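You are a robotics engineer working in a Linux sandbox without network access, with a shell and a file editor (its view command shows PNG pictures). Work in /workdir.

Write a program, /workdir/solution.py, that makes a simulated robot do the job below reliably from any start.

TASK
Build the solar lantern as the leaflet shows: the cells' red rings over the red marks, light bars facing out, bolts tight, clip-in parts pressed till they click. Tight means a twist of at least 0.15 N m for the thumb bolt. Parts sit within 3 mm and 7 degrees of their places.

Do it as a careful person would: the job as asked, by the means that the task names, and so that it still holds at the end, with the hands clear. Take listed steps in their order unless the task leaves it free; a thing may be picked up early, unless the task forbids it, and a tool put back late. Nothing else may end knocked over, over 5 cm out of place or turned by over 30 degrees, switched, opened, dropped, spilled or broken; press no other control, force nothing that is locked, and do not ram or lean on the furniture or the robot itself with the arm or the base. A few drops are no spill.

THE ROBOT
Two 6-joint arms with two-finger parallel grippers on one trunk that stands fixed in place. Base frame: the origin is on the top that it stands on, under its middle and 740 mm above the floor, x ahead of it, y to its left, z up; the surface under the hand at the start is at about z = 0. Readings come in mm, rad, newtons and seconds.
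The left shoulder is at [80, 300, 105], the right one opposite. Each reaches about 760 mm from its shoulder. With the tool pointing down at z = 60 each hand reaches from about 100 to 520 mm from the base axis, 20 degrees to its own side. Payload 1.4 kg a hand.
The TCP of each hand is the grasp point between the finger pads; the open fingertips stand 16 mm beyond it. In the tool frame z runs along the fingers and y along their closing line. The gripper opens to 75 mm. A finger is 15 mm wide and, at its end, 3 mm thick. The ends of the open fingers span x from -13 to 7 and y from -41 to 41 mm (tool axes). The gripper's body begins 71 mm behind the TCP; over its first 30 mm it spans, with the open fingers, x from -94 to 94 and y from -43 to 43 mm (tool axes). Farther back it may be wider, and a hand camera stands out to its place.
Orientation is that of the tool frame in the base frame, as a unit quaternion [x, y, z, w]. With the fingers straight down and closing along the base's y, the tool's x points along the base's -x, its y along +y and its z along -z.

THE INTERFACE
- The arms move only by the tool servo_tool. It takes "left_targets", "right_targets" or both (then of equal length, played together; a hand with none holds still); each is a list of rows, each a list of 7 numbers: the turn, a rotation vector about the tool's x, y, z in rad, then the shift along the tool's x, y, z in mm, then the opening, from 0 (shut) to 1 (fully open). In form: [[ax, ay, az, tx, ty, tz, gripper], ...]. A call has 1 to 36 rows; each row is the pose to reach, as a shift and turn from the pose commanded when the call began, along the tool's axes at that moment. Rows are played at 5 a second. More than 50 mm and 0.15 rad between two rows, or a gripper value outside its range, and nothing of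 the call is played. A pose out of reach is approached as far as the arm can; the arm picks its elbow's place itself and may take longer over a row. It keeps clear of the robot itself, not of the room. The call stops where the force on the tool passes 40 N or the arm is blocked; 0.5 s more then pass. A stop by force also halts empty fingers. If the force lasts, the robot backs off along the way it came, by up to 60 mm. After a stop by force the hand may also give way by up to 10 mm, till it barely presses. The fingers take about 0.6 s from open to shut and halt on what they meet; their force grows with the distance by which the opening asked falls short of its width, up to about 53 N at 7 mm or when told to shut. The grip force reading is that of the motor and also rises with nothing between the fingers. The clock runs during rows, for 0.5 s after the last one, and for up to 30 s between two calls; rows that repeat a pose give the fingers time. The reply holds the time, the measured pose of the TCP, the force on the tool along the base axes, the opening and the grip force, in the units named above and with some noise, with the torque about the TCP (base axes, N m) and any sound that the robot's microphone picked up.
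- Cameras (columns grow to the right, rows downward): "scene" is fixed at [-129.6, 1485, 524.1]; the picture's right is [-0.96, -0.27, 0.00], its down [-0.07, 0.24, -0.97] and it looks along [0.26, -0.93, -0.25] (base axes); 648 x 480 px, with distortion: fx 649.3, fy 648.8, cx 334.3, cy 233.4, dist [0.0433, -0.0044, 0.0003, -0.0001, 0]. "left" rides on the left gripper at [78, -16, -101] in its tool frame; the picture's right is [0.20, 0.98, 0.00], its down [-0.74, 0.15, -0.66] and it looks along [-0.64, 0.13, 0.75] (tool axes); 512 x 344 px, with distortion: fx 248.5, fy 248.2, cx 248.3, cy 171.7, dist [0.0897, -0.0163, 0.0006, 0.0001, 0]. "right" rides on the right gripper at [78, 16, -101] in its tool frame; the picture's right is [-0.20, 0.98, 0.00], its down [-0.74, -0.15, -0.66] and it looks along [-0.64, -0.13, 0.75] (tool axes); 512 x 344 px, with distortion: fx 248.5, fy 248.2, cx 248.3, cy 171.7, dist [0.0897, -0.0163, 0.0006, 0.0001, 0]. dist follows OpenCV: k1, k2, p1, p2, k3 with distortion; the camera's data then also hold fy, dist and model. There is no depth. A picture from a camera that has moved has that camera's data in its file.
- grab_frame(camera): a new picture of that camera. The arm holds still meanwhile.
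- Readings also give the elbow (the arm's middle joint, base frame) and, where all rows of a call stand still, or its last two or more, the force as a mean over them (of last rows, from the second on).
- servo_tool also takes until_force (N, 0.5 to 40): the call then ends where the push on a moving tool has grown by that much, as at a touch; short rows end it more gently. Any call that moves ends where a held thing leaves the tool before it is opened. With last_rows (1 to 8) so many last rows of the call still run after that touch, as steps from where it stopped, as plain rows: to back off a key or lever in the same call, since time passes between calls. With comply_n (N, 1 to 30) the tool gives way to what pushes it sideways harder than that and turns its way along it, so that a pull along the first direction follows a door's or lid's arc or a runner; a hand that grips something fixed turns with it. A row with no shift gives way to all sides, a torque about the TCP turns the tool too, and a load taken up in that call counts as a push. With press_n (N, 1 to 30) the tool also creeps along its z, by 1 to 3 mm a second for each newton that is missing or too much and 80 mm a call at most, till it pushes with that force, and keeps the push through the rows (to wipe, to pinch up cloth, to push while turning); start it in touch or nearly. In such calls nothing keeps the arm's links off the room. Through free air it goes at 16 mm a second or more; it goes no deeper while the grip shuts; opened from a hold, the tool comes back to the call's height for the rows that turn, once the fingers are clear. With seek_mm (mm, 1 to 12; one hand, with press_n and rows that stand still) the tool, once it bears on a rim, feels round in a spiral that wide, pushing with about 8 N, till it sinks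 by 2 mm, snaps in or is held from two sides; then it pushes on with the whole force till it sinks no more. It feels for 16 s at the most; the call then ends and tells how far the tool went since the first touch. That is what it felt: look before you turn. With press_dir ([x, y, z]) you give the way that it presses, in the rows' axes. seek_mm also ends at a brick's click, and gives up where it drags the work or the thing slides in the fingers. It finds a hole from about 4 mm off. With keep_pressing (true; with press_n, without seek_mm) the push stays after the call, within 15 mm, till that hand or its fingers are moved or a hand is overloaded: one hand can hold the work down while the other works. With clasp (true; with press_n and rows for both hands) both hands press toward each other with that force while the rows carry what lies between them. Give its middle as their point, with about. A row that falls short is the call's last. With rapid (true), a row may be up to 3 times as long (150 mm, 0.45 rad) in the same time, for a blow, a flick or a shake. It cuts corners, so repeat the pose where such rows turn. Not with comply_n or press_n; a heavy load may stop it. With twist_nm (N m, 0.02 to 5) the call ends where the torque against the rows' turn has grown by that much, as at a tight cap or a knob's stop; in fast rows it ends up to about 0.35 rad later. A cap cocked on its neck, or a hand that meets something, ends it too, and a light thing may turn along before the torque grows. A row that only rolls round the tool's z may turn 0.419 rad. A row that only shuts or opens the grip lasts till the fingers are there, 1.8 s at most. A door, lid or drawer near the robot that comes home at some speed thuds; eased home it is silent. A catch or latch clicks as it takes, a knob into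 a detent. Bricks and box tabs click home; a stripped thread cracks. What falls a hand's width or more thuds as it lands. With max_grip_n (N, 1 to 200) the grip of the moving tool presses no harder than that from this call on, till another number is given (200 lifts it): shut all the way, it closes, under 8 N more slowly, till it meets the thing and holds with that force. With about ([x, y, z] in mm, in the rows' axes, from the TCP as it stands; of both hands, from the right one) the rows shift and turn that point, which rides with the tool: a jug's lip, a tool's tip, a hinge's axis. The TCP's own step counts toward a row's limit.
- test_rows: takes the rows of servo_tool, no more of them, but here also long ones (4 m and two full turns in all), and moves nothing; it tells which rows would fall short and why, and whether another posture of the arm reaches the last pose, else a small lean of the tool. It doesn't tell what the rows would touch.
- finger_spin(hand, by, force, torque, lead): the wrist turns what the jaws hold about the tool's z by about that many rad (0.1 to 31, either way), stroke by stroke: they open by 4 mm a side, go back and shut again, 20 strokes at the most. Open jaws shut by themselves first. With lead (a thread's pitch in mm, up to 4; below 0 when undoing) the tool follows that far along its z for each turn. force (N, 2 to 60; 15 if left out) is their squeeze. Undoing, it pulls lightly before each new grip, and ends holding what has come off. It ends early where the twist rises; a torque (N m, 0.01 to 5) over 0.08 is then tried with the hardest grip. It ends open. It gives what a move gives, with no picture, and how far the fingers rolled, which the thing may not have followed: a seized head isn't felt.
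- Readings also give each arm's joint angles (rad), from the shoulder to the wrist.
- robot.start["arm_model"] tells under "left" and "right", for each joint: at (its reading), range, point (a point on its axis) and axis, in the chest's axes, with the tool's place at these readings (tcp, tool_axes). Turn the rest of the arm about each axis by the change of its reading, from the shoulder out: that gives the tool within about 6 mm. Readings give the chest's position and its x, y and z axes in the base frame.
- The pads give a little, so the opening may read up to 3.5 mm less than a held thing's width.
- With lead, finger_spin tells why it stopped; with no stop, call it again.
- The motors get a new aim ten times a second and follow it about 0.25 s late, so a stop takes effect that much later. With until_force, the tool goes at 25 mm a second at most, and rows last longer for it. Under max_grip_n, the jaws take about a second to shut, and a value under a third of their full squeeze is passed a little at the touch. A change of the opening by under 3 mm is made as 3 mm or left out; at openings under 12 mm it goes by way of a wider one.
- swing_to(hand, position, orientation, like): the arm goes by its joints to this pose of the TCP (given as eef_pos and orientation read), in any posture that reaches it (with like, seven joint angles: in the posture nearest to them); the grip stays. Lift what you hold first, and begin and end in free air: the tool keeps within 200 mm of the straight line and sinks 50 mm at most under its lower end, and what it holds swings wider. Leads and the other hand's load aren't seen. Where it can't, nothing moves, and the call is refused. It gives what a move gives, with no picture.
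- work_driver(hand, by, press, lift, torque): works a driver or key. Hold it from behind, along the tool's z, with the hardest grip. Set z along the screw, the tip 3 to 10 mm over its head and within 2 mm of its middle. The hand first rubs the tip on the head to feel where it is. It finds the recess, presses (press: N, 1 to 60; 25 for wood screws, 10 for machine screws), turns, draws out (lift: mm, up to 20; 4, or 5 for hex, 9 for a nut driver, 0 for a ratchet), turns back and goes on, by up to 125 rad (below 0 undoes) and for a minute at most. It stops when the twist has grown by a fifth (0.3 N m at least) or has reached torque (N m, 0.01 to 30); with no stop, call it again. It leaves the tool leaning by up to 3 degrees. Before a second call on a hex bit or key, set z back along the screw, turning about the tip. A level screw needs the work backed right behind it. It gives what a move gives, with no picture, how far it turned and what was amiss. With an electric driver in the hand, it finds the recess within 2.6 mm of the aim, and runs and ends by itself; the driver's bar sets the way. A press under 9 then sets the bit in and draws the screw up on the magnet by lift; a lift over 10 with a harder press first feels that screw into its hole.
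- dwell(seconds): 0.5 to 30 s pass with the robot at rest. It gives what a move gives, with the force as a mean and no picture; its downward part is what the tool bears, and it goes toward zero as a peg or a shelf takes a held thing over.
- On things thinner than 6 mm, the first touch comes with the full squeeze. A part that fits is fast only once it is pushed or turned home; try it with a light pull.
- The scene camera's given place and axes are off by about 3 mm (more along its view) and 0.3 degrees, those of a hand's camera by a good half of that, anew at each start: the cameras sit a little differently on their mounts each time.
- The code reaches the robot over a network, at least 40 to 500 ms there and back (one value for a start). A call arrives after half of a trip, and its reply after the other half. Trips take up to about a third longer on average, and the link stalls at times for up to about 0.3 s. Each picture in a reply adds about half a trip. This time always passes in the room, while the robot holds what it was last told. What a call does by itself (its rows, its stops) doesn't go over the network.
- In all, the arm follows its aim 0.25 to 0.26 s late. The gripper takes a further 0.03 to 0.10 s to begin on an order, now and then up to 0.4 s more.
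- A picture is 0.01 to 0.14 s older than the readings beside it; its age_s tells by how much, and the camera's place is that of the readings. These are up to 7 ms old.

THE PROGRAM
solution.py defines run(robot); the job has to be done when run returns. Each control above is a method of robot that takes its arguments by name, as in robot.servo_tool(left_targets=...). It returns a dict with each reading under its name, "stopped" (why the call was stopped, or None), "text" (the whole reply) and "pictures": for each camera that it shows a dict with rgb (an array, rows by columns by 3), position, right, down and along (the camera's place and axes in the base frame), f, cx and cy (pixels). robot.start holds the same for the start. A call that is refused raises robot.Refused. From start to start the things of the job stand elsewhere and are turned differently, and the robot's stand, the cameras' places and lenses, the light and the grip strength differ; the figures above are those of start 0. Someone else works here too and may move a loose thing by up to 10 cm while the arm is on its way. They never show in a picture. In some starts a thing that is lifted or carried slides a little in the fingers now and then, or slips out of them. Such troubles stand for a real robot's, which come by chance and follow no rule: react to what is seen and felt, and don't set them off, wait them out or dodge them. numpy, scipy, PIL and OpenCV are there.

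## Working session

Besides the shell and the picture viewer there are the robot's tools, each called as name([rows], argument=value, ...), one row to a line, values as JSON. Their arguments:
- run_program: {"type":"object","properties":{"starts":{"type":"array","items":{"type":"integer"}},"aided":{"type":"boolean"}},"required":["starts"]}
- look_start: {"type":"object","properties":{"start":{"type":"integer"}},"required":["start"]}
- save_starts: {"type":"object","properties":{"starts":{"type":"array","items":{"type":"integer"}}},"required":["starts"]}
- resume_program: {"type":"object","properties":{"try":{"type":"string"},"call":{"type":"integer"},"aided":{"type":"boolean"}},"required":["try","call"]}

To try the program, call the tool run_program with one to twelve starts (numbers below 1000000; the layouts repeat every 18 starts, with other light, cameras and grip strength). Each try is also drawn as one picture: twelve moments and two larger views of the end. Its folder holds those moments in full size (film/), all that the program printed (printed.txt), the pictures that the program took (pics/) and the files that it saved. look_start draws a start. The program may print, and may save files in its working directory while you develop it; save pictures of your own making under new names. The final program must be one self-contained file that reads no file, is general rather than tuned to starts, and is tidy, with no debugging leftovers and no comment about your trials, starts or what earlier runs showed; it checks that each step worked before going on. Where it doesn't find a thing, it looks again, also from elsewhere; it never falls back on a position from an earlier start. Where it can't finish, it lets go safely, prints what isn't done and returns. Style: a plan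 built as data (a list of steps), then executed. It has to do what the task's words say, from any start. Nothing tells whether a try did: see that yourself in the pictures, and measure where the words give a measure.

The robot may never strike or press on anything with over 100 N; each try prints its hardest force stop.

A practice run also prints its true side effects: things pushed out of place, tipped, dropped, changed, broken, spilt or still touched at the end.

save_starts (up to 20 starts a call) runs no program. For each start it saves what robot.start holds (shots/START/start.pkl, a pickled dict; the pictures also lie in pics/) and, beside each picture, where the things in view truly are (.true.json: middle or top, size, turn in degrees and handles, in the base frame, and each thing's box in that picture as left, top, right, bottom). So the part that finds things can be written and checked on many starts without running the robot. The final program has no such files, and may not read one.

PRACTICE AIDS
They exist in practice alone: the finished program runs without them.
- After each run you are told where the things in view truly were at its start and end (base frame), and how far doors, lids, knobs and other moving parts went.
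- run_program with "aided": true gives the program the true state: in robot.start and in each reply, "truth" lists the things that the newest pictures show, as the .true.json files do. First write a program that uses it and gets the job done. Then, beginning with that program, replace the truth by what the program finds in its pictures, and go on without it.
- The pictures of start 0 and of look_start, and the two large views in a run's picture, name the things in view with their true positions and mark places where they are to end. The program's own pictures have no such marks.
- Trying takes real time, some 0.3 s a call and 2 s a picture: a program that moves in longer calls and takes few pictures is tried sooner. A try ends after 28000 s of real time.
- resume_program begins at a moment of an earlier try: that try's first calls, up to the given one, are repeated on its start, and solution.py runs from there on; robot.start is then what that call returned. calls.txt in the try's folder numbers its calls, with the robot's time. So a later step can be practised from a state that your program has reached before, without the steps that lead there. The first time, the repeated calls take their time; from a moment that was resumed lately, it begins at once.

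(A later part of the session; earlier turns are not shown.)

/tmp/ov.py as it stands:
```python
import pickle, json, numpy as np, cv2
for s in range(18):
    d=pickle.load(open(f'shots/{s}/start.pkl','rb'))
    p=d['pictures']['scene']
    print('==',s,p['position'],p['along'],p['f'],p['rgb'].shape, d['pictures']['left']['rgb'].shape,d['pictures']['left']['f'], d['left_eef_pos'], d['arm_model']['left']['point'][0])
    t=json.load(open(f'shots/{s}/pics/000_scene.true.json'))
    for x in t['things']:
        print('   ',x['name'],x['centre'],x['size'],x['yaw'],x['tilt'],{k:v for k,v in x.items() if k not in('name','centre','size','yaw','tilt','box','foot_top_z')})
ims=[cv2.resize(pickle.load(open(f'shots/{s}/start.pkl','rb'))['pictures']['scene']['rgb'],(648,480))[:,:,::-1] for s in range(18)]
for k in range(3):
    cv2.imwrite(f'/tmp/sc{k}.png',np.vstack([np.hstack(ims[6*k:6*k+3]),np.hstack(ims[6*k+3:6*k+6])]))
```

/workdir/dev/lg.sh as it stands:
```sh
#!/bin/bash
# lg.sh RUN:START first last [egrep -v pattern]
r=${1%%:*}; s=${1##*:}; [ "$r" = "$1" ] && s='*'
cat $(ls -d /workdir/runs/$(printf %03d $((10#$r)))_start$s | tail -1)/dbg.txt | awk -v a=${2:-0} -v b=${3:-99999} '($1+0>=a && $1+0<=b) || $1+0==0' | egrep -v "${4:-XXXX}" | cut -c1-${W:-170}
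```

run_program(starts=[0,1,2,3,4,6], aided=true)

```text
start 0: the program ran to its end; ended at 2341 s after 1181 calls; force stops 0; side effects: none; picture: runs/022_start0/film.png
truly, at the start (base frame, mm): lantern foot middle [282.0, 14.0, 10.0], turned 174.0 degrees; dimmer board middle [207.0, 176.0, 37.0], turned -122.0 degrees; lantern deck middle [415.0, 238.0, 20.0], turned -84.0 degrees; lamp core middle [410.0, 117.0, 19.0], turned -119.0 degrees; light bar middle [373.0, -101.0, 29.0], turned -95.0 degrees; light bar middle [369.0, -143.0, 29.0], turned -95.0 degrees; light bar middle [365.0, -185.0, 29.0], turned -95.0 degrees; light bar middle [361.0, -227.0, 29.0], turned -95.0 degrees; mirror disc middle [206.0, -87.0, 9.0], turned -91.0 degrees; lantern pillar middle [452.0, -160.0, 54.0], turned -83.0 degrees; lantern pillar middle [459.0, -208.0, 54.0], turned -83.0 degrees; lantern roof middle [501.0, 213.0, 8.0], turned -92.0 degrees; lantern cell middle [235.0, 248.0, 16.0], turned -122.0 degrees; lantern cell middle [265.0, 229.0, 16.0], turned 58.0 degrees; port stopper middle [264.0, -134.0, 6.0], turned 24.0 degrees; thumb bolt middle [466.0, -258.0, 74.0], turned -82.0 degrees
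truly, at the end (base frame, mm): lantern foot middle [305.0, 34.0, 10.0], turned 20.0 degrees; lantern deck middle [304.0, 35.0, 35.0], turned 20.0 degrees; lamp core middle [304.0, 35.0, 59.0], turned -69.0 degrees; light bar middle [300.0, 45.0, 70.0], turned -159.0 degrees; light bar middle [294.0, 31.0, 70.0], turned -69.0 degrees; lantern globe middle [304.0, 35.0, 72.0], turned -169.0 degrees; mirror disc middle [304.0, 35.0, 109.0], turned -54.0 degrees; lantern pillar middle [248.0, 14.0, 79.0], turned -85.0 degrees; lantern pillar middle [361.0, 55.0, 79.0], turned -130.0 degrees; lantern roof middle [305.0, 34.0, 125.0], turned 20.0 degrees; dimmer knob middle [340.0, 48.0, 44.0], turned 12.0 degrees; port stopper middle [269.0, 21.0, 37.0], turned -159.0 degrees; thumb bolt middle [248.0, 14.0, 77.0], turned -50.0 degrees; thumb bolt middle [361.0, 55.0, 77.0], turned -55.0 degrees; wide solar panel middle [305.0, 34.0, 133.0], turned 20.0 degrees; lantern handle middle [305.0, 34.0, 150.0], turned -160.0 degrees
solar panel: the panel does not sit right; trying again
solar panel: the panel does not sit right; trying again
The lantern is built.

start 1: the program ran to its end; ended at 961 s after 477 calls; force stops 0; side effects: ln bar3 is still touched; picture: runs/022_start1/film.png
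truly, at the start (base frame, mm): lantern foot middle [282.0, -100.0, 10.0], turned 101.0 degrees; dimmer board middle [260.0, 216.0, 37.0], turned -95.0 degrees; lantern deck middle [423.0, 264.0, 20.0], turned -80.0 degrees; light bar middle [367.0, -120.0, 29.0], turned -90.0 degrees; light bar middle [367.0, -162.0, 29.0], turned -90.0 degrees; light bar middle [367.0, -204.0, 29.0], turned -90.0 degrees; light bar middle [367.0, -246.0, 29.0], turned -90.0 degrees; lantern globe middle [155.0, 73.0, 37.0], turned 25.0 degrees; mirror disc middle [359.0, -319.0, 9.0], turned 177.0 degrees; lantern pillar middle [437.0, -100.0, 54.0], turned -80.0 degrees; lantern pillar middle [445.0, -147.0, 54.0], turned -80.0 degrees; lantern roof middle [510.0, 188.0, 8.0], turned -92.0 degrees; lantern cell middle [252.0, 293.0, 16.0], turned -95.0 degrees; lantern cell middle [288.0, 290.0, 16.0], turned 85.0 degrees; dimmer knob middle [277.0, -280.0, 8.0], turned 42.0 degrees; port stopper middle [208.0, -18.0, 6.0], turned -86.0 degrees
truly, at the end (base frame, mm): lantern foot middle [394.0, 64.0, 10.0], turned 160.0 degrees; lantern deck middle [394.0, 64.0, 35.0], turned 160.0 degrees; lamp core middle [394.0, 64.0, 59.0], turned 158.0 degrees; light bar middle [397.0, 74.0, 70.0], turned 158.0 degrees; light bar middle [384.0, 68.0, 70.0], turned -112.0 degrees; light bar middle [390.0, 53.0, 70.0], turned -22.0 degrees; light bar middle [369.0, -245.0, 66.0], turned -90.0 degrees; lantern globe middle [155.0, 73.0, 37.0], turned 25.0 degrees; mirror disc middle [359.0, -319.0, 9.0], turned 177.0 degrees; lantern pillar middle [437.0, -100.0, 54.0], turned -80.0 degrees; lantern pillar middle [445.0, -147.0, 54.0], turned -80.0 degrees; lantern roof middle [510.0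, 188.0, 8.0], turned -92.0 degrees; dimmer knob middle [358.0, 76.0, 44.0], turned -94.0 degrees; thumb bolt middle [455.0, -197.0, 74.0], turned -80.0 degrees; thumb bolt middle [464.0, -249.0, 74.0], turned -80.0 degrees; wide solar panel middle [336.0, 286.0, 22.0], turned -95.0 degrees
solution.py:2809: RuntimeWarning: invalid value encountered in arccos
  f=lambda o:f'lean {np.degrees(np.arccos(-o.tool[2,2])):.0f} x{o.extra:.0f} o{o.opening:.0f} c{o.cost:.1f}' if o else '-'
port stopper: the stopper is not where it was; trying again
light bar 1: something is in the way to the bar; trying again
alse), 0) for ball in funnel)
                                   ~~~~~~~~~^^^^^^^^^^^^^^^^^^^^^^^^^^^^^^^^^^^^^^^^^^^
  File "solution.py", line 1538, in gaps
    low, high = (points - radii[:, None]).min(0) - FAR, (points + radii[:, None]).max(0) + FAR
                ~~~~~~~~~~~~~~~~~~~~~~~~~~~~~^^^
    return umr_minimum(a, axis, None, out, keepdims, initial, where)
ValueError: zero-size array to reduction operation minimum which has no identity

start 2: the program ran to its end; ended at 753 s after 398 calls; force stops 0; side effects: none; picture: runs/022_start2/film.png
truly, at the start (base frame, mm): lantern foot middle [380.0, 12.0, 10.0], turned 96.0 degrees; dimmer board middle [232.0, 219.0, 37.0], turned -92.0 degrees; lantern deck middle [382.0, 273.0, 20.0], turned -90.0 degrees; light bar middle [404.0, -160.0, 29.0], turned -90.0 degrees; light bar middle [404.0, -202.0, 29.0], turned -90.0 degrees; light bar middle [404.0, -244.0, 29.0], turned -90.0 degrees; light bar middle [404.0, -286.0, 29.0], turned -90.0 degrees; lantern globe middle [233.0, -179.0, 37.0], turned 76.0 degrees; mirror disc middle [332.0, -315.0, 9.0], turned 169.0 degrees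; lantern pillar middle [492.0, -113.0, 54.0], turned -91.0 degrees; lantern pillar middle [491.0, -161.0, 54.0], turned -91.0 degrees; lantern roof middle [501.0, 150.0, 8.0], turned -88.0 degrees; lantern cell middle [221.0, 296.0, 16.0], turned -92.0 degrees; lantern cell middle [257.0, 294.0, 16.0], turned 88.0 degrees; dimmer knob middle [446.0, 21.0, 8.0], turned 119.0 degrees; port stopper middle [269.0, 85.0, 6.0], turned -17.0 degrees
truly, at the end (base frame, mm): lantern foot middle [356.0, 62.0, 10.0], turned -20.0 degrees; lantern deck middle [356.0, 62.0, 35.0], turned -20.0 degrees; lamp core middle [356.0, 62.0, 59.0], turned 160.0 degrees; light bar middle [351.0, 52.0, 70.0], turned -21.0 degrees; light bar middle [404.0, -203.0, 29.0], turned -90.0 degrees; light bar middle [403.0, -245.0, 29.0], turned -90.0 degrees; light bar middle [366.0, 59.0, 70.0], turned 70.0 degrees; lantern globe middle [233.0, -179.0, 37.0], turned 76.0 degrees; mirror disc middle [332.0, -315.0, 9.0], turned 169.0 degrees; lantern pillar middle [492.0, -113.0, 54.0], turned -91.0 degrees; lantern pillar middle [491.0, -161.0, 54.0], turned -91.0 degrees; lantern roof middle [501.0, 150.0, 8.0], turned -88.0 degrees; port stopper middle [320.0, 74.0, 37.0], turned -19.0 degrees; thumb bolt middle [492.0, -212.0, 74.0], turned -91.0 degrees; thumb bolt middle [491.0, -264.0, 74.0], turned -91.0 degrees; wide solar panel middle [305.0, 292.0, 22.0], turned -92.0 degrees
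light bar 3: the bar is not where it was; trying again
light bar 3: the bar is not where it was; trying again
light bar 3: the bar is not where it was; trying again
light bar 3: the bar is not where it was; trying again
light bar 3: the bar is not where it was; trying again
light bar 3: the bar is not where it was; trying again
light bar 3: the bar is not where it was; trying again
light bar 3: the bar is not where it was; trying again
Stopped: light bar 3 failed time after time
Not done: light bar 3, light bar 4, globe, mirror disc, pillar 1, pillar 2, roof, thumb bolt 1, thumb bolt 2, tightening thumb bolt 1, tightening thumb bolt 2, solar panel, handle

start 3: the program ran to its end; ended at 488 s after 214 calls; force stops 0; side effects: ln deck is still touched; picture: runs/022_start3/film.png
truly, at the start (base frame, mm): lantern foot middle [328.0, -99.0, 10.0], turned -167.0 degrees; dimmer board middle [257.0, 109.0, 37.0], turned -92.0 degrees; lantern deck middle [412.0, 170.0, 20.0], turned -88.0 degrees; lamp core middle [190.0, -77.0, 19.0], turned -72.0 degrees; light bar middle [336.0, -197.0, 29.0], turned -97.0 degrees; light bar middle [332.0, -239.0, 29.0], turned -97.0 degrees; light bar middle [327.0, -281.0, 29.0], turned -97.0 degrees; light bar middle [322.0, -322.0, 29.0], turned -97.0 degrees; lantern globe middle [333.0, -410.0, 37.0], turned 34.0 degrees; mirror disc middle [456.0, -4.0, 9.0], turned -53.0 degrees; lantern pillar middle [482.0, -216.0, 54.0], turned -95.0 degrees; lantern pillar middle [477.0, -264.0, 54.0], turned -95.0 degrees; lantern roof middle [505.0, 133.0, 8.0], turned -89.0 degrees; lantern cell middle [246.0, 185.0, 16.0], turned -92.0 degrees; lantern cell middle [282.0, 184.0, 16.0], turned 88.0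 degrees; dimmer knob middle [189.0, 5.0, 8.0], turned 141.0 degrees
truly, at the end (base frame, mm): lantern foot middle [290.0, -45.0, 10.0], turned -40.0 degrees; dimmer board middle [319.0, -70.0, 29.0], turned -41.0 degrees; lantern deck middle [260.0, 388.0, 173.0], turned 25.0 degrees; lamp core middle [190.0, -77.0, 19.0], turned -72.0 degrees; light bar middle [336.0, -197.0, 29.0], turned -97.0 degrees; light bar middle [332.0, -239.0, 29.0], turned -97.0 degrees; light bar middle [327.0, -281.0, 29.0], turned -97.0 degrees; light bar middle [322.0, -322.0, 29.0], turned -97.0 degrees; lantern globe middle [333.0, -410.0, 37.0], turned 34.0 degrees; mirror disc middle [456.0, -4.0, 9.0], turned -53.0 degrees; lantern pillar middle [482.0, -216.0, 54.0], turned -95.0 degrees; lantern pillar middle [477.0, -264.0, 54.0], turned -95.0 degrees; lantern roof middle [505.0, 133.0, 8.0], turned -89.0 degrees; dimmer knob middle [189.0, 5.0, 8.0], turned 141.0 degrees; port stopper middle [124.0, 128.0, 6.0], turned -169.0 degrees; thumb bolt middle [473.0, -315.0, 74.0], turned -95.0 degrees
deck: the deck slipped out of the fingers; trying again
Stopped: the deck is not to be found
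Not done: deck, port stopper, dimmer knob, lamp core, light bar 1, light bar 2, light bar 3, light bar 4, globe, mirror disc, pillar 1, pillar 2, roof, thumb bolt 1, thumb bolt 2, tightening thumb bolt 1, tightening thumb bolt 2, solar panel, handle

start 4: the program ran to its end; ended at 586 s after 323 calls; force stops 0; side effects: ln stopper is still touched; picture: runs/022_start4/film.png
truly, at the start (base frame, mm): lantern foot middle [308.0, -71.0, 10.0], turned -28.0 degrees; dimmer board middle [217.0, 139.0, 37.0], turned -122.0 degrees; lantern deck middle [428.0, 118.0, 20.0], turned -92.0 degrees; lamp core middle [217.0, -223.0, 19.0], turned 69.0 degrees; light bar middle [370.0, -186.0, 29.0], turned -90.0 degrees; light bar middle [369.0, -228.0, 29.0], turned -90.0 degrees; light bar middle [369.0, -270.0, 29.0], turned -90.0 degrees; light bar middle [369.0, -312.0, 29.0], turned -90.0 degrees; lantern globe middle [97.0, -119.0, 37.0], turned -162.0 degrees; lantern pillar middle [478.0, -142.0, 54.0], turned -90.0 degrees; lantern pillar middle [477.0, -190.0, 54.0], turned -90.0 degrees; lantern roof middle [509.0, 105.0, 8.0], turned -90.0 degrees; lantern cell middle [246.0, 211.0, 16.0], turned -122.0 degrees; dimmer knob middle [453.0, -350.0, 8.0], turned 58.0 degrees; port stopper middle [445.0, 245.0, 6.0], turned 37.0 degrees; thumb bolt middle [478.0, -241.0, 74.0], turned -90.0 degrees
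truly, at the end (base frame, mm): lantern foot middle [297.0, -13.0, 10.0], turned 20.0 degrees; dimmer board middle [333.0, -1.0, 29.0], turned -160.0 degrees; lantern deck middle [297.0, -13.0, 35.0], turned 20.0 degrees; lamp core middle [217.0, -223.0, 19.0], turned 69.0 degrees; light bar middle [370.0, -186.0, 29.0], turned -90.0 degrees; light bar middle [369.0, -228.0, 29.0], turned -90.0 degrees; light bar middle [369.0, -270.0, 29.0], turned -90.0 degrees; light bar middle [369.0, -312.0, 29.0], turned -90.0 degrees; lantern globe middle [97.0, -119.0, 37.0], turned -162.0 degrees; mirror disc middle [177.0, -85.0, 9.0], turned -56.0 degrees; lantern pillar middle [478.0, -142.0, 54.0], turned -90.0 degrees; lantern pillar middle [477.0, -190.0, 54.0], turned -90.0 degrees; lantern roof middle [509.0, 105.0, 8.0], turned -90.0 degrees; dimmer knob middle [453.0, -350.0, 8.0], turned 58.0 degrees; port stopper middle [259.0, -26.0, 55.0], turned 20.0 degrees; thumb bolt middle [478.0, -241.0, 74.0], turned -90.0 degrees
dimmer board: the board does not go in; trying again
solution.py:2809: RuntimeWarning: invalid value encountered in arccos
  f=lambda o:f'lean {np.degrees(np.arccos(-o.tool[2,2])):.0f} x{o.extra:.0f} o{o.opening:.0f} c{o.cost:.1f}' if o else '-'
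port stopper: the stopper does not lie in the fingers as planned; trying again
alse), 0) for ball in funnel)
                                   ~~~~~~~~~^^^^^^^^^^^^^^^^^^^^^^^^^^^^^^^^^^^^^^^^^^^
  File "solution.py", line 1538, in gaps
    low, high = (points - radii[:, None]).min(0) - FAR, (points + radii[:, None]).max(0) + FAR
                ~~~~~~~~~~~~~~~~~~~~~~~~~~~~~^^^
    return umr_minimum(a, axis, None, out, keepdims, initial, where)
ValueError: zero-size array to reduction operation minimum which has no identity

start 6: the program ran to its end; ended at 351 s after 212 calls; force stops 0; side effects: none; picture: runs/022_start6/film.png
truly, at the start (base frame, mm): lantern foot middle [319.0, -64.0, 10.0], turned -124.0 degrees; dimmer board middle [265.0, 94.0, 37.0], turned -90.0 degrees; lantern deck middle [427.0, 146.0, 20.0], turned -93.0 degrees; lamp core middle [405.0, -405.0, 19.0], turned 68.0 degrees; light bar middle [398.0, -187.0, 29.0], turned -99.0 degrees; light bar middle [391.0, -228.0, 29.0], turned -99.0 degrees; light bar middle [384.0, -270.0, 29.0], turned -99.0 degrees; light bar middle [377.0, -311.0, 29.0], turned -99.0 degrees; lantern globe middle [204.0, -92.0, 37.0], turned -7.0 degrees; mirror disc middle [237.0, -203.0, 9.0], turned -4.0 degrees; lantern pillar middle [481.0, -191.0, 54.0], turned -95.0 degrees; lantern pillar middle [477.0, -239.0, 54.0], turned -95.0 degrees; lantern roof middle [505.0, 91.0, 8.0], turned -89.0 degrees; lantern cell middle [251.0, 170.0, 16.0], turned -90.0 degrees; lantern cell middle [287.0, 170.0, 16.0], turned 90.0 degrees; dimmer knob middle [316.0, -206.0, 8.0], turned 25.0 degrees
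truly, at the end (base frame, mm): lantern foot middle [320.0, -63.0, 10.0], turned -124.0 degrees; dimmer board middle [268.0, 90.0, 37.0], turned -83.0 degrees; lantern deck middle [427.0, 146.0, 20.0], turned -93.0 degrees; lamp core middle [405.0, -405.0, 19.0], turned 68.0 degrees; light bar middle [398.0, -187.0, 29.0], turned -99.0 degrees; light bar middle [391.0, -228.0, 29.0], turned -99.0 degrees; light bar middle [384.0, -270.0, 29.0], turned -99.0 degrees; light bar middle [377.0, -311.0, 29.0], turned -99.0 degrees; lantern globe middle [204.0, -92.0, 37.0], turned -7.0 degrees; mirror disc middle [237.0, -203.0, 9.0], turned -4.0 degrees; lantern pillar middle [481.0, -191.0, 54.0], turned -95.0 degrees; lantern pillar middle [477.0, -239.0, 54.0], turned -95.0 degrees; lantern roof middle [505.0, 91.0, 8.0], turned -89.0 degrees; lantern cell middle [316.0, -49.0, 14.0], turned -125.0 degrees; lantern cell middle [334.0, -61.0, 14.0], turned -124.0 degrees; dimmer knob middle [316.0, -206.0, 8.0], turned 25.0 degrees
dimmer board: the fingers missed the board; trying again
dimmer board: the fingers missed the board; trying again
dimmer board: the fingers missed the board; trying again
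dimmer board: the fingers missed the board; trying again
dimmer board: the fingers missed the board; trying again
dimmer board: the fingers missed the board; trying again
dimmer board: the fingers missed the board; trying again
dimmer board: the fingers missed the board; trying again
Stopped: dimmer board failed time after time
Not done: dimmer board, deck, port stopper, dimmer knob, lamp core, light bar 1, light bar 2, light bar 3, light bar 4, globe, mirror disc, pillar 1, pillar 2, roof, thumb bolt 1, thumb bolt 2, tightening thumb bolt 1, tightening thumb bolt 2, solar panel, handle
```

View /workdir/runs/022_start0/film.png

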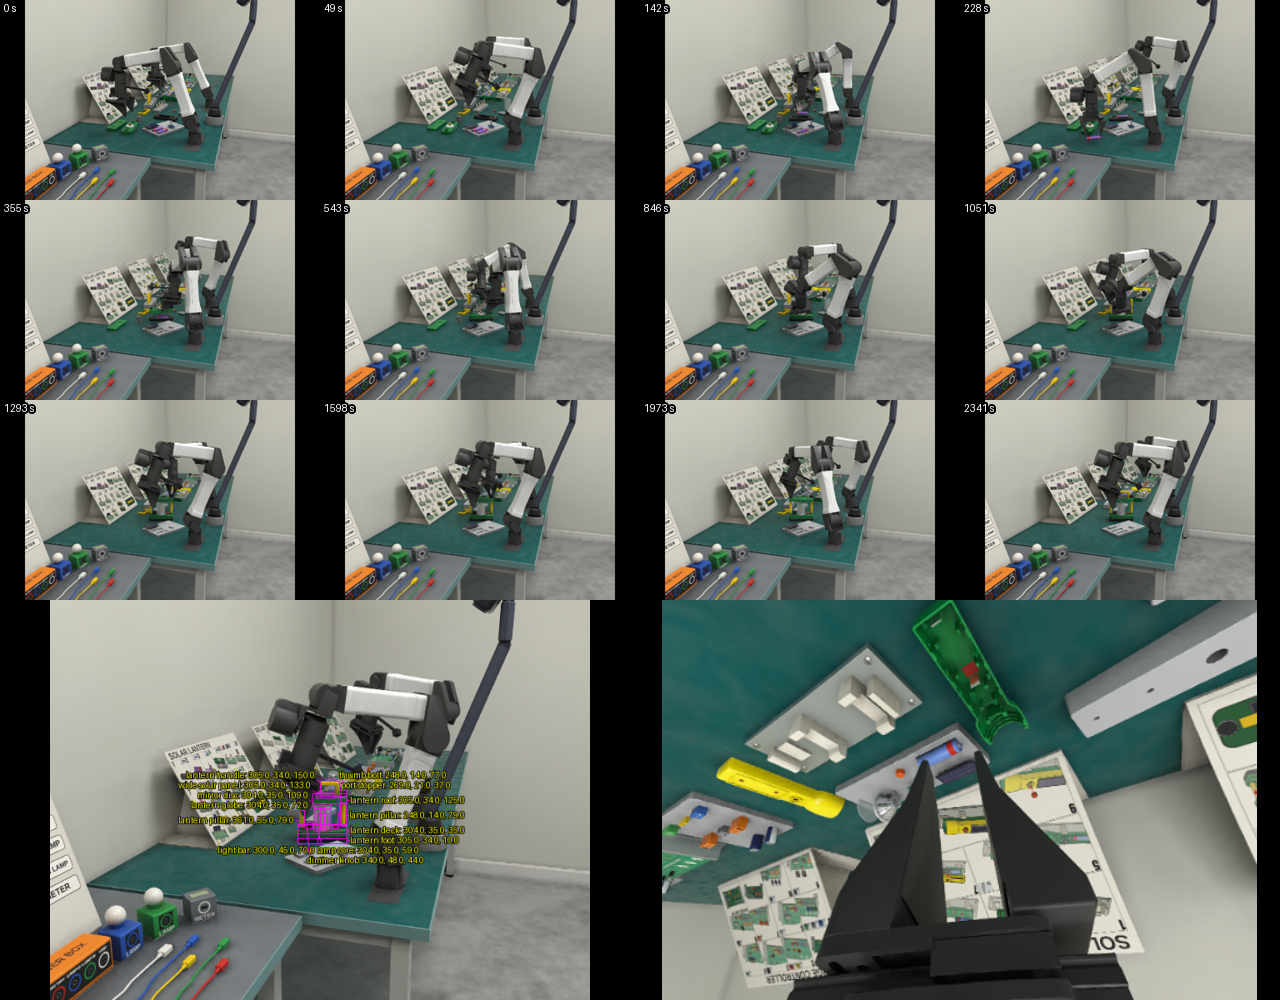

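```bash
cd /workdir; grep STATE runs/022_start0/dbg.txt | tail -3; dev/lg.sh 22:0 1000 1181 sweep | grep -v "see r foot.*bolt" | cut -c1-200 | tail -70
```

```text
998 STATE before solar panel t=2849 cpu=162
1144 STATE before handle t=3168 cpu=178
1181 STATE end t=3241 cpu=182
1042 see l deck 0.77; roof 0.70; panel 0.79 [-0.7 0.9 1.  0.3 0.7 -0.6]
1043 see r foot 0.76; deck 0.59; roof 0.64; panel 0.56 [0.7 -1. -0.8 -0.3 -0.7 0.4]
1043 misfit [2.22 1.76]  no truth
1043 poke 30
1049 push 30 [0.1 0.4 -0.6]
1051 see l deck 0.75; roof 0.68; panel 0.79 [-0.6 0.7 0.9 0.2 0.5 -0.3]
1052 see r foot 0.77; deck 0.58; roof 0.62; panel 0.56 [0.7 -0.9 -0.7 -0.2 -0.5 0.3]
1052 misfit [2.18 1.70]  no truth
1052 SETBACK the panel does not sit right
1052 take panel left c15.0 w44 | lean 18 x-8 o62 c4.2 | lean 18 x3 o56 c7.8 no truth
1054 see l panel 0.78
1060 see l panel 0.53 [1.9 0.3 -1.  0.6 -0.9 0.1]
1060 held w 41.5 no truth
1064 see l panel 0.68; roof 0.58 [1.2 0.  0.3 0.  0.1 -1.6]
1063 see r foot 0.57 [1.1 -0.7 -0.  0. -0.  0.3]; deck 0.57; roof 0.58; panel 0.63
1067 see l panel 0.69; roof 0.67
1066 see r foot 0.58; deck 0.58; roof 0.61; panel 0.44 [1.2 -0.3 0.1 0.  2.1 1. ]
1067 insert doubt 0.43
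1070 peck [0. 0. 0.] -> [1.2 0.3 3.9 -0.1 -0.1 0.1] lowest 4.50
1074 see l roof 0.58; panel 0.74 [-1.  0.6 -1.2 0.2 0.2 -0.5]
1075 see r foot 0.56; deck 0.56; roof 0.60; panel 0.49 [0.2 0.3 2.7 0.1 1.4 0.3]
1075 misfit [1.29 1.77]  no truth
1075 poke 22
1084 push 22 [-0.8 0.3 -0.8]
1087 see r foot 0.21; deck 0.80 [-1.4 -1.5 -0.4 -0.1 0.1 0.8]; roof 0.57; panel 0.69 [-0.4 1.3 0.4 2.5 0.5 -0.4]
1087 misfit [2.60 2.88]  no truth
1087 poke 26
1096 push 26 [-0.6 0. -0.4]
1098 see l deck 0.75 [1.2 0.7 -0.6 -0.2 0.  0.8]; roof 0.64; panel 0.77 [-0.5 -0.3 1. -2.3 -1.8 -0.1]
1099 misfit [2.51 2.84]  no truth
1099 poke 30
1107 push 30 [0.9 1.2 -0.5]
1109 see l deck 0.78 [0.9 -0.1 -0.2 -0.1 0.  1.1]; roof 0.68; panel 0.80
1110 misfit [2.83 2.55]  no truth
1110 SETBACK the panel does not sit right
1110 take panel right c13.4 w44 | lean 17 x0 o62 c2.6 | lean 18 x3 o56 c7.3 no truth
1113 see r panel 0.82 [-1.1 0.7 -1.6 -0.4 -0. -1. ]
1119 see r panel 0.73 [1.  0.1 1.4 -0. -0.5 0.2]
1119 held w 42.8 no truth
1123 see r panel 0.77; roof 0.83 [-0.5 1.8 1.3 0.1 -0.2 0.2]
1122 see l deck 0.66 [-5.1 0.7 -2. -0.  0.1 2. ]; roof 0.64 [-1.8 -0.6 1.4 0.1 -0.1 -0.8]; panel 0.63 [-0.9 0.7 0.4 0. -0.4 0.2]
1126 see r panel 0.75; roof 0.83
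1125 see l foot 0.85; deck 0.80; roof 0.64; panel 0.72
1126 insert doubt 0.41
1129 peck [0. 0. 0.] -> [-1.1 1.3 2.7 0.2 -0.1 0.2] lowest 4.50
1133 see r roof 0.85 [1.6 -1.7 -0.2 -0. -0.1 0. ]; panel 0.76
1134 see l foot 0.86 [1. -1.1 -0. -0. -0.  0.4]; deck 0.81; roof 0.70; panel 0.64
1134 misfit [0.43 1.10]  no truth
1134 poke 22
1142 # heard: snap
1143 push 22 [0.6 1.1 -1.4]
1144 STATE before handle t=3168 cpu=178
1144 take handle right c7.4 w10 | lean 18 x0 o28 c1.2 | lean 90 x0 o22 c2.8 no truth
1146 see r handle 0.55 [-1.1 0.8 1.6 -0.  0.1 0.1]
1154 see r handle 0.63
1154 held w 7.9 no truth
1159 see r handle 0.50; foot 0.20; deck 0.59 [-0.2 -1.9 -1.1 -0.  0.1 -0.4]; roof 0.72 [-0.4 0. -1.1 -0.2 0.1 0.4]
1158 see l foot 0.60 [0.1 1.3 -0.2 0.1 -0. -0.1]; deck 0.74; roof 0.69 [1.  0.5 0.1 -0.2 0.2 -0.1]; handle 0.59 [-0.9 0.3 -0.7 -0.2 0.2 0.5]
1162 see r handle 0.47; foot 0.26; deck 0.75 [0.8 0.6 -0.  0.1 -0. -0.3]; roof 0.70
1161 see l foot 0.82; deck 0.77; roof 0.74; handle 0.54
1162 insert doubt 0.29
1165 peck [0. 0. 0.] -> [0.5 -0.3 6.4 -0.5 1.4 -0. ] lowest 4.50
1168 peck [-0.4 0.3 1. ] -> [-0.3 -1.1 6.7 -0.2 1.7 1.5] lowest 4.50
1171 peck [0.1 -0.7 0.5] -> [-0.6 1.4 2.7 -0.  0.4 0.6] lowest 4.50
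1172 # heard: snap
1173 push 22 [-1.2 0.9 -1.9]
1177 see r foot 0.55; deck 0.75; roof 0.58; handle 0.52
1178 see l foot 0.66 [-0.4 0.9 -0. -0.  0. -0.3]; deck 0.71; roof 0.77; handle 0.62
1178 misfit [0.24 1.00] click no truth
1181 STATE end t=3241 cpu=182
```

```bash
cd /workdir; grep STATE runs/022_start0/dbg.txt | awk '{printf "%s %s %s; ", $1,$(NF-1),$NF}'; echo; for s in 1 2 3 4 6; do grep STATE runs/022_start$s/dbg.txt | tail -1; ls -l --time-style=full-iso runs/022_start$s/log.pkl | awk '{print $7}'; done; dev/lg.sh 22:0 998 1042
```

```text
34 t=92 cpu=20; 52 t=216 cpu=51; 82 t=259 cpu=55; 135 t=335 cpu=63; 162 t=370 cpu=65; 195 t=442 cpu=68; 306 t=611 cpu=87; 342 t=663 cpu=92; 368 t=700 cpu=96; 399 t=755 cpu=100; 427 t=800 cpu=105; 453 t=837 cpu=111; 483 t=888 cpu=119; 514 t=929 cpu=122; 537 t=958 cpu=129; 562 t=990 cpu=133; 590 t=1027 cpu=137; 626 t=1129 cpu=140; 664 t=1216 cpu=143; 706 t=1363 cpu=146; 867 t=2075 cpu=156; 998 t=2849 cpu=162; 1144 t=3168 cpu=178; 1181 t=3241 cpu=182; 
477 STATE end t=951 cpu=104
03:21:32.057249321
398 STATE end t=832 cpu=122
03:19:37.733245142
214 STATE end t=557 cpu=119
03:15:03.165235107
323 STATE end t=591 cpu=85
03:16:00.445237201
212 STATE end t=370 cpu=73
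03:12:24.745949675
998 STATE before solar panel t=2849 cpu=162
998 take panel left c11.4 w44 | lean 18 x0 o62 c0.8 | lean 18 x3 o56 c7.7 no truth
1000 see l tray 0.78 [0.1 -1.1 0.8 -0.2 -0.  0.1]; panel 0.78
1006 see l panel 0.77 [1.9 -0.2 0.1 -0.3 -0.9 -0.1]
1006 held w 43.0 no truth
1012 see l panel 0.70; roof 0.74 [-1.3 -0.4 0.2 0.  0.  0.1]
1011 see r foot 0.59 [-1.7 0.2 0.1 0.  0.1 -0. ]; deck 0.57; roof 0.58; panel 0.56
1015 see l panel 0.63; roof 0.65 [-1.  0.4 -0.2 0.  0.1 -0.1]
1014 see r foot 0.59; deck 0.56; roof 0.58; panel 0.46
1015 insert doubt 0.41
1018 peck [0. 0. 0.] -> [-0.2 0.3 4.1 -0.3 -0.2 -0.2] lowest 4.50
1022 see l roof 0.64 [2.2 0.4 -0.1 0.  0.1 -0.8]; panel 0.84 [0.9 2.6 -0.2 1.  1.1 0.8]
1023 see r foot 0.56 [1.4 0.2 -0.  0. -0.  0.3]; deck 0.57; roof 0.67; panel 0.54
1023 misfit [2.59 0.60]  no truth
1023 poke 22
1031 push 22 [0.1 0.5 -0.2]
1033 see l deck 0.77 [1.  0. -0.4 -0.1 0.1 1. ]; roof 0.69; panel 0.78 [-1.1 0.6 2.  1.5 0.5 -1.7]
1034 see r foot 0.76; deck 0.56; roof 0.61; panel 0.57 [0.8 -0.9 -0.8 -0.1 -0.5 0.4]
1034 misfit [2.25 1.65]  no truth
1034 poke 26
1040 push 26 [0.3 0.9 -0.6]
1042 see l deck 0.77; roof 0.70; panel 0.79 [-0.7 0.9 1.  0.3 0.7 -0.6]
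```

```bash
cd /workdir; dev/lg.sh 22:6 135 160; python3 dev/ov.py 22:6 135 160 4 380
```

```text
135 find board True true [265.0, 92.0, 37.0] yaw -89.0 tilt 0 (belief [264.7 90.2 37.5] -88) on foot [-97.7 -132.3  37. ]
135 take board right c8.0 w13 | lean 1 x0 o31 c1.4 | lean 0 x0 o19 c3.3 true [265.0, 92.0, 37.0] yaw -89.0 tilt 0 (belief [264.7 90.2 37.5] -88) on foot [-97.7 -132.3  37
138 see r tray 0.71 [-1.1 -1.6 0.5 0.  0.  0.1]; board 0.63 [1.7 0. -0.6 -0.  0.3 0.5]
147 SETBACK the fingers missed the board
147 STATE recover t=314 cpu=67
147 LOCATE board [263.7 89.6 37. ] true [266.0, 92.0, 37.0] yaw -88.0 tilt 0 (belief [263.7 89.6 37. ] -88) on foot [-98.3 -131.4  37. ]
149 find board True true [266.0, 92.0, 37.0] yaw -88.0 tilt 0 (belief [265.4 90.7 37.6] -88) on foot [-98.3 -131.4  37. ]
149 take board right c8.2 w13 | lean 1 x0 o31 c1.5 | lean 0 x0 o19 c3.3 true [266.0, 92.0, 37.0] yaw -88.0 tilt 0 (belief [265.4 90.7 37.6] -88) on foot [-98.3 -131.4  37
151 see r tray 0.74 [0.9 1.6 -0.3 0. -0.1 -0.5]; board 0.64 [1.7 -0.1 -0.6 -0.2 0.1 0.1]
157 SETBACK the fingers missed the board
157 STATE recover t=323 cpu=68
157 LOCATE board [267.2 88.6 37. ] true [266.0, 91.0, 37.0] yaw -87.0 tilt 0 (belief [267.2 88.6 37. ] -88) on foot [-97.5 -130.9  37. ]
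159 find board True true [266.0, 91.0, 37.0] yaw -87.0 tilt 0 (belief [266.  88.2 37.7] -87) on foot [-97.5 -130.9  37. ]
159 take board right c8.5 w13 | lean 0 x0 o31 c1.8 | lean 0 x0 o19 c3.3 true [266.0, 91.0, 37.0] yaw -87.0 tilt 0 (belief [266.  88.2 37.7] -87) on foot [-97.5 -130.9  37[ WARN:0@0.298] global loadsave.cpp:275 findDecoder imread_('/workdir/runs/022_start6/pics/138_right.png'): can't open/read file: check file path/integrity
Traceback (most recent call last):
  File "/workdir/dev/ov.py", line 8, in <module>
    s=Shot(f); ks=[i for i,t in enumerate(s.d['things']) if t[2] and i!=s.k]+[s.k]
  File "<string>", line 5, in __init__
TypeError: 'NoneType' object is not subscriptable
```

View /tmp/a.png

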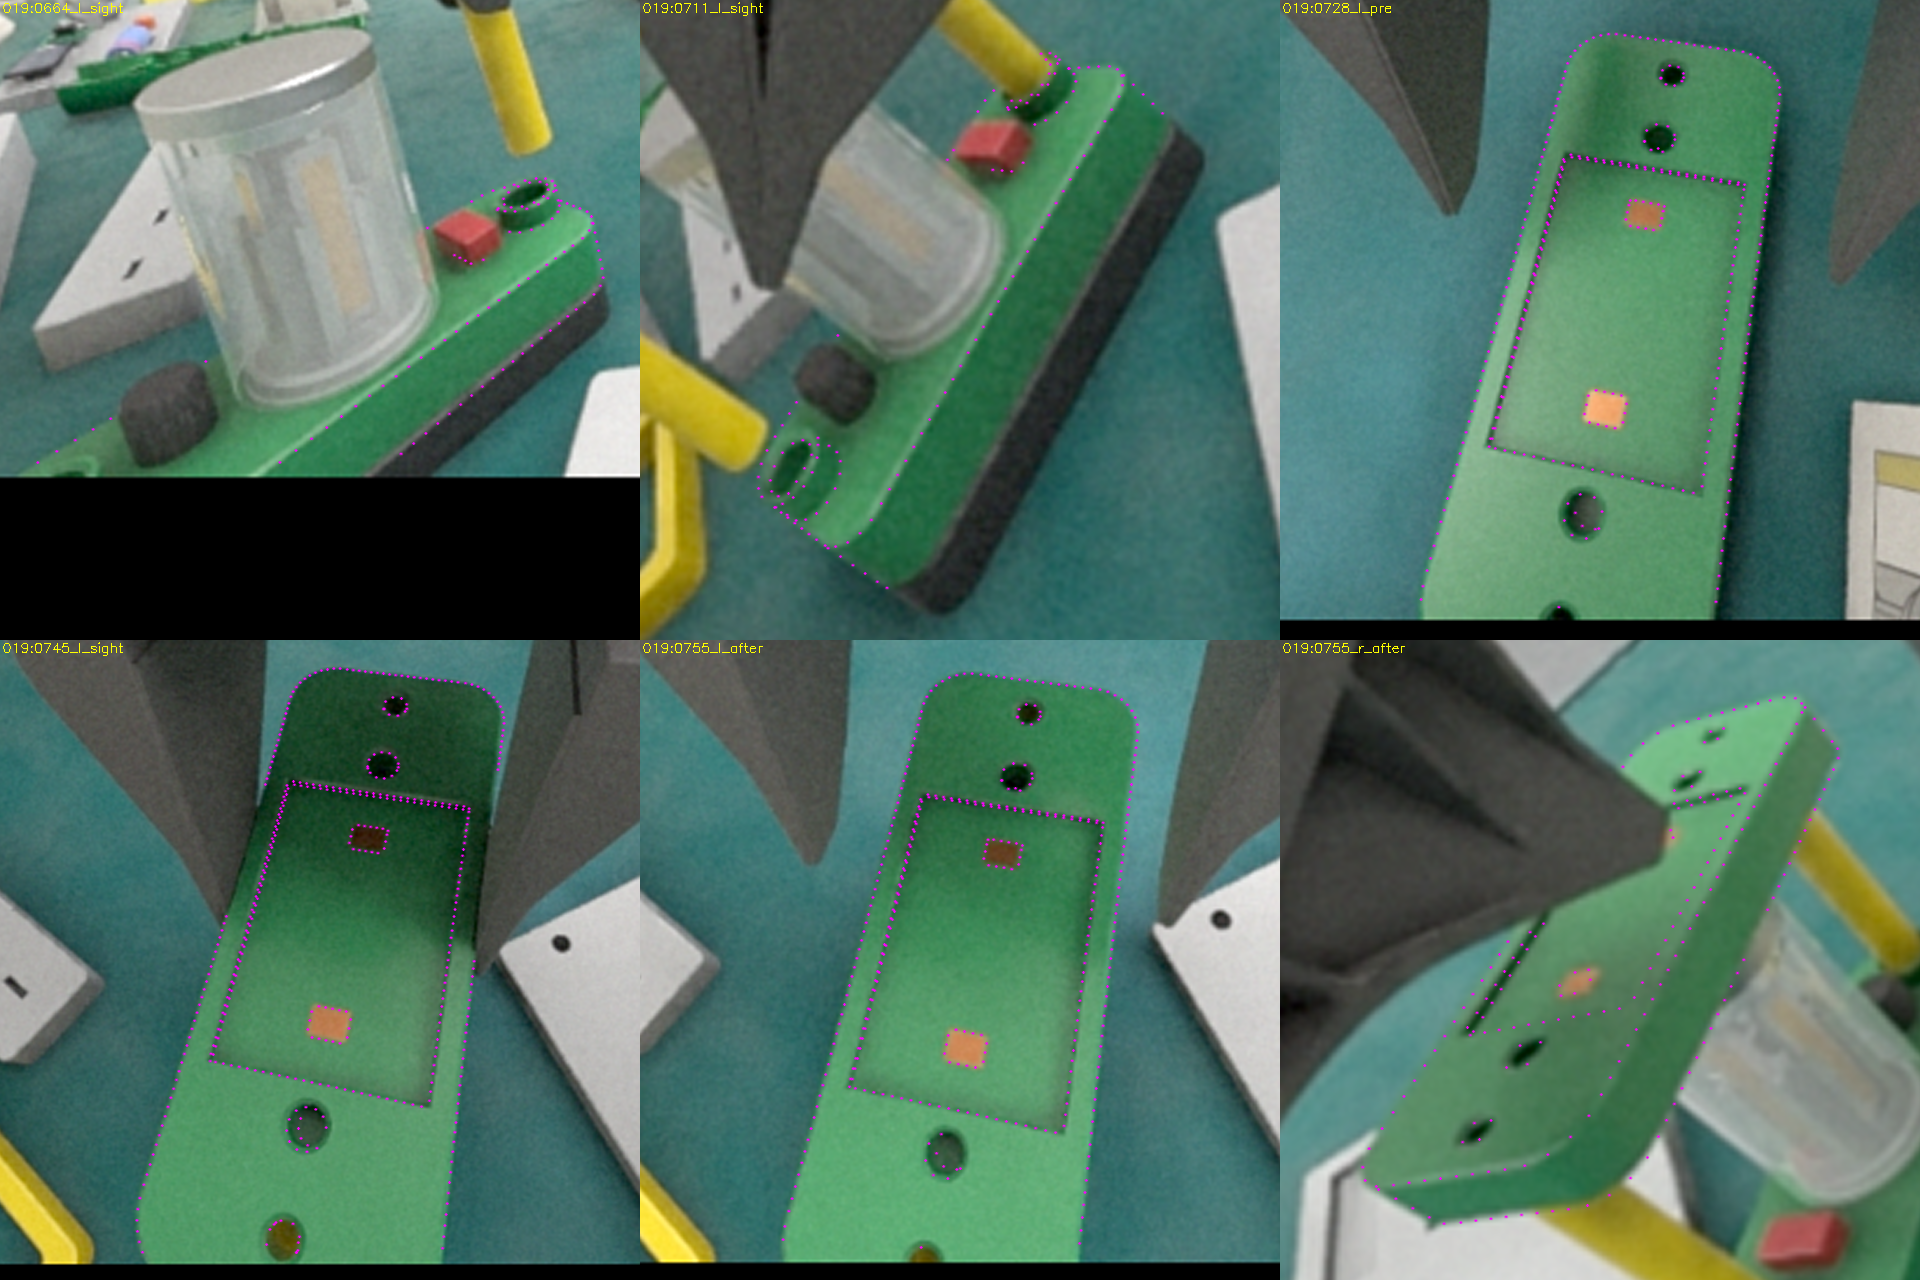

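```bash
cd /workdir; ls runs/022_start6/pics | grep png | tr '\n' ' '; echo; ls runs/022_start6/ov | tr '\n' ' '; ls runs/022_start0/pics | wc -l; du -sh runs/022_start0/*
```

```text
000_left.png 000_right.png 000_scene.png 007_left.png 009_left.png 012_left.png 014_left.png 017_left.png 019_left.png 022_left.png 026_right.png 028_right.png 031_right.png 033_right.png 036_right.png 038_right.png 041_right.png 045_left.png 054_left.png 058_right.png 060_left.png 062_right.png 063_left.png 071_left.png 072_right.png 086_right.png 096_right.png 102_left.png 103_right.png 105_left.png 106_right.png 118_right.png 119_left.png 133_right.png 145_left.png 147_right.png 159_left.png 163_right.png 175_left.png 177_right.png 186_left.png 188_right.png 200_left.png 202_right.png 214_left.png 216_right.png 228_left.png 230_right.png 
0036_l_0.pkl 0044_l_0.pkl 0047_r_1.pkl 0048_l_0.pkl 0050_r_1.pkl 0051_l_0.pkl 0058_l_0.pkl 0059_r_0.pkl 0070_r_0.pkl 0079_r_0.pkl 0084_l_1.pkl 0085_r_0.pkl 0087_l_1.pkl 0088_r_0.pkl 0098_r_0.pkl 0099_l_0.pkl 0111_r_0.pkl 0124_r_0.pkl 0138_r_0.pkl 0151_r_0.pkl 0161_r_0.pkl 0174_r_0.pkl 0187_r_0.pkl 0200_r_0.pkl 566
28K	runs/022_start0/calls.txt
36K	runs/022_start0/dbg.txt
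2.6M	runs/022_start0/film
1.2M	runs/022_start0/film.png
4.8M	runs/022_start0/log.pkl
2.1M	runs/022_start0/ov
75M	runs/022_start0/pics
4.0K	runs/022_start0/printed.txt
144K	runs/022_start0/solution.py
7.5M	runs/022_start0/st
```

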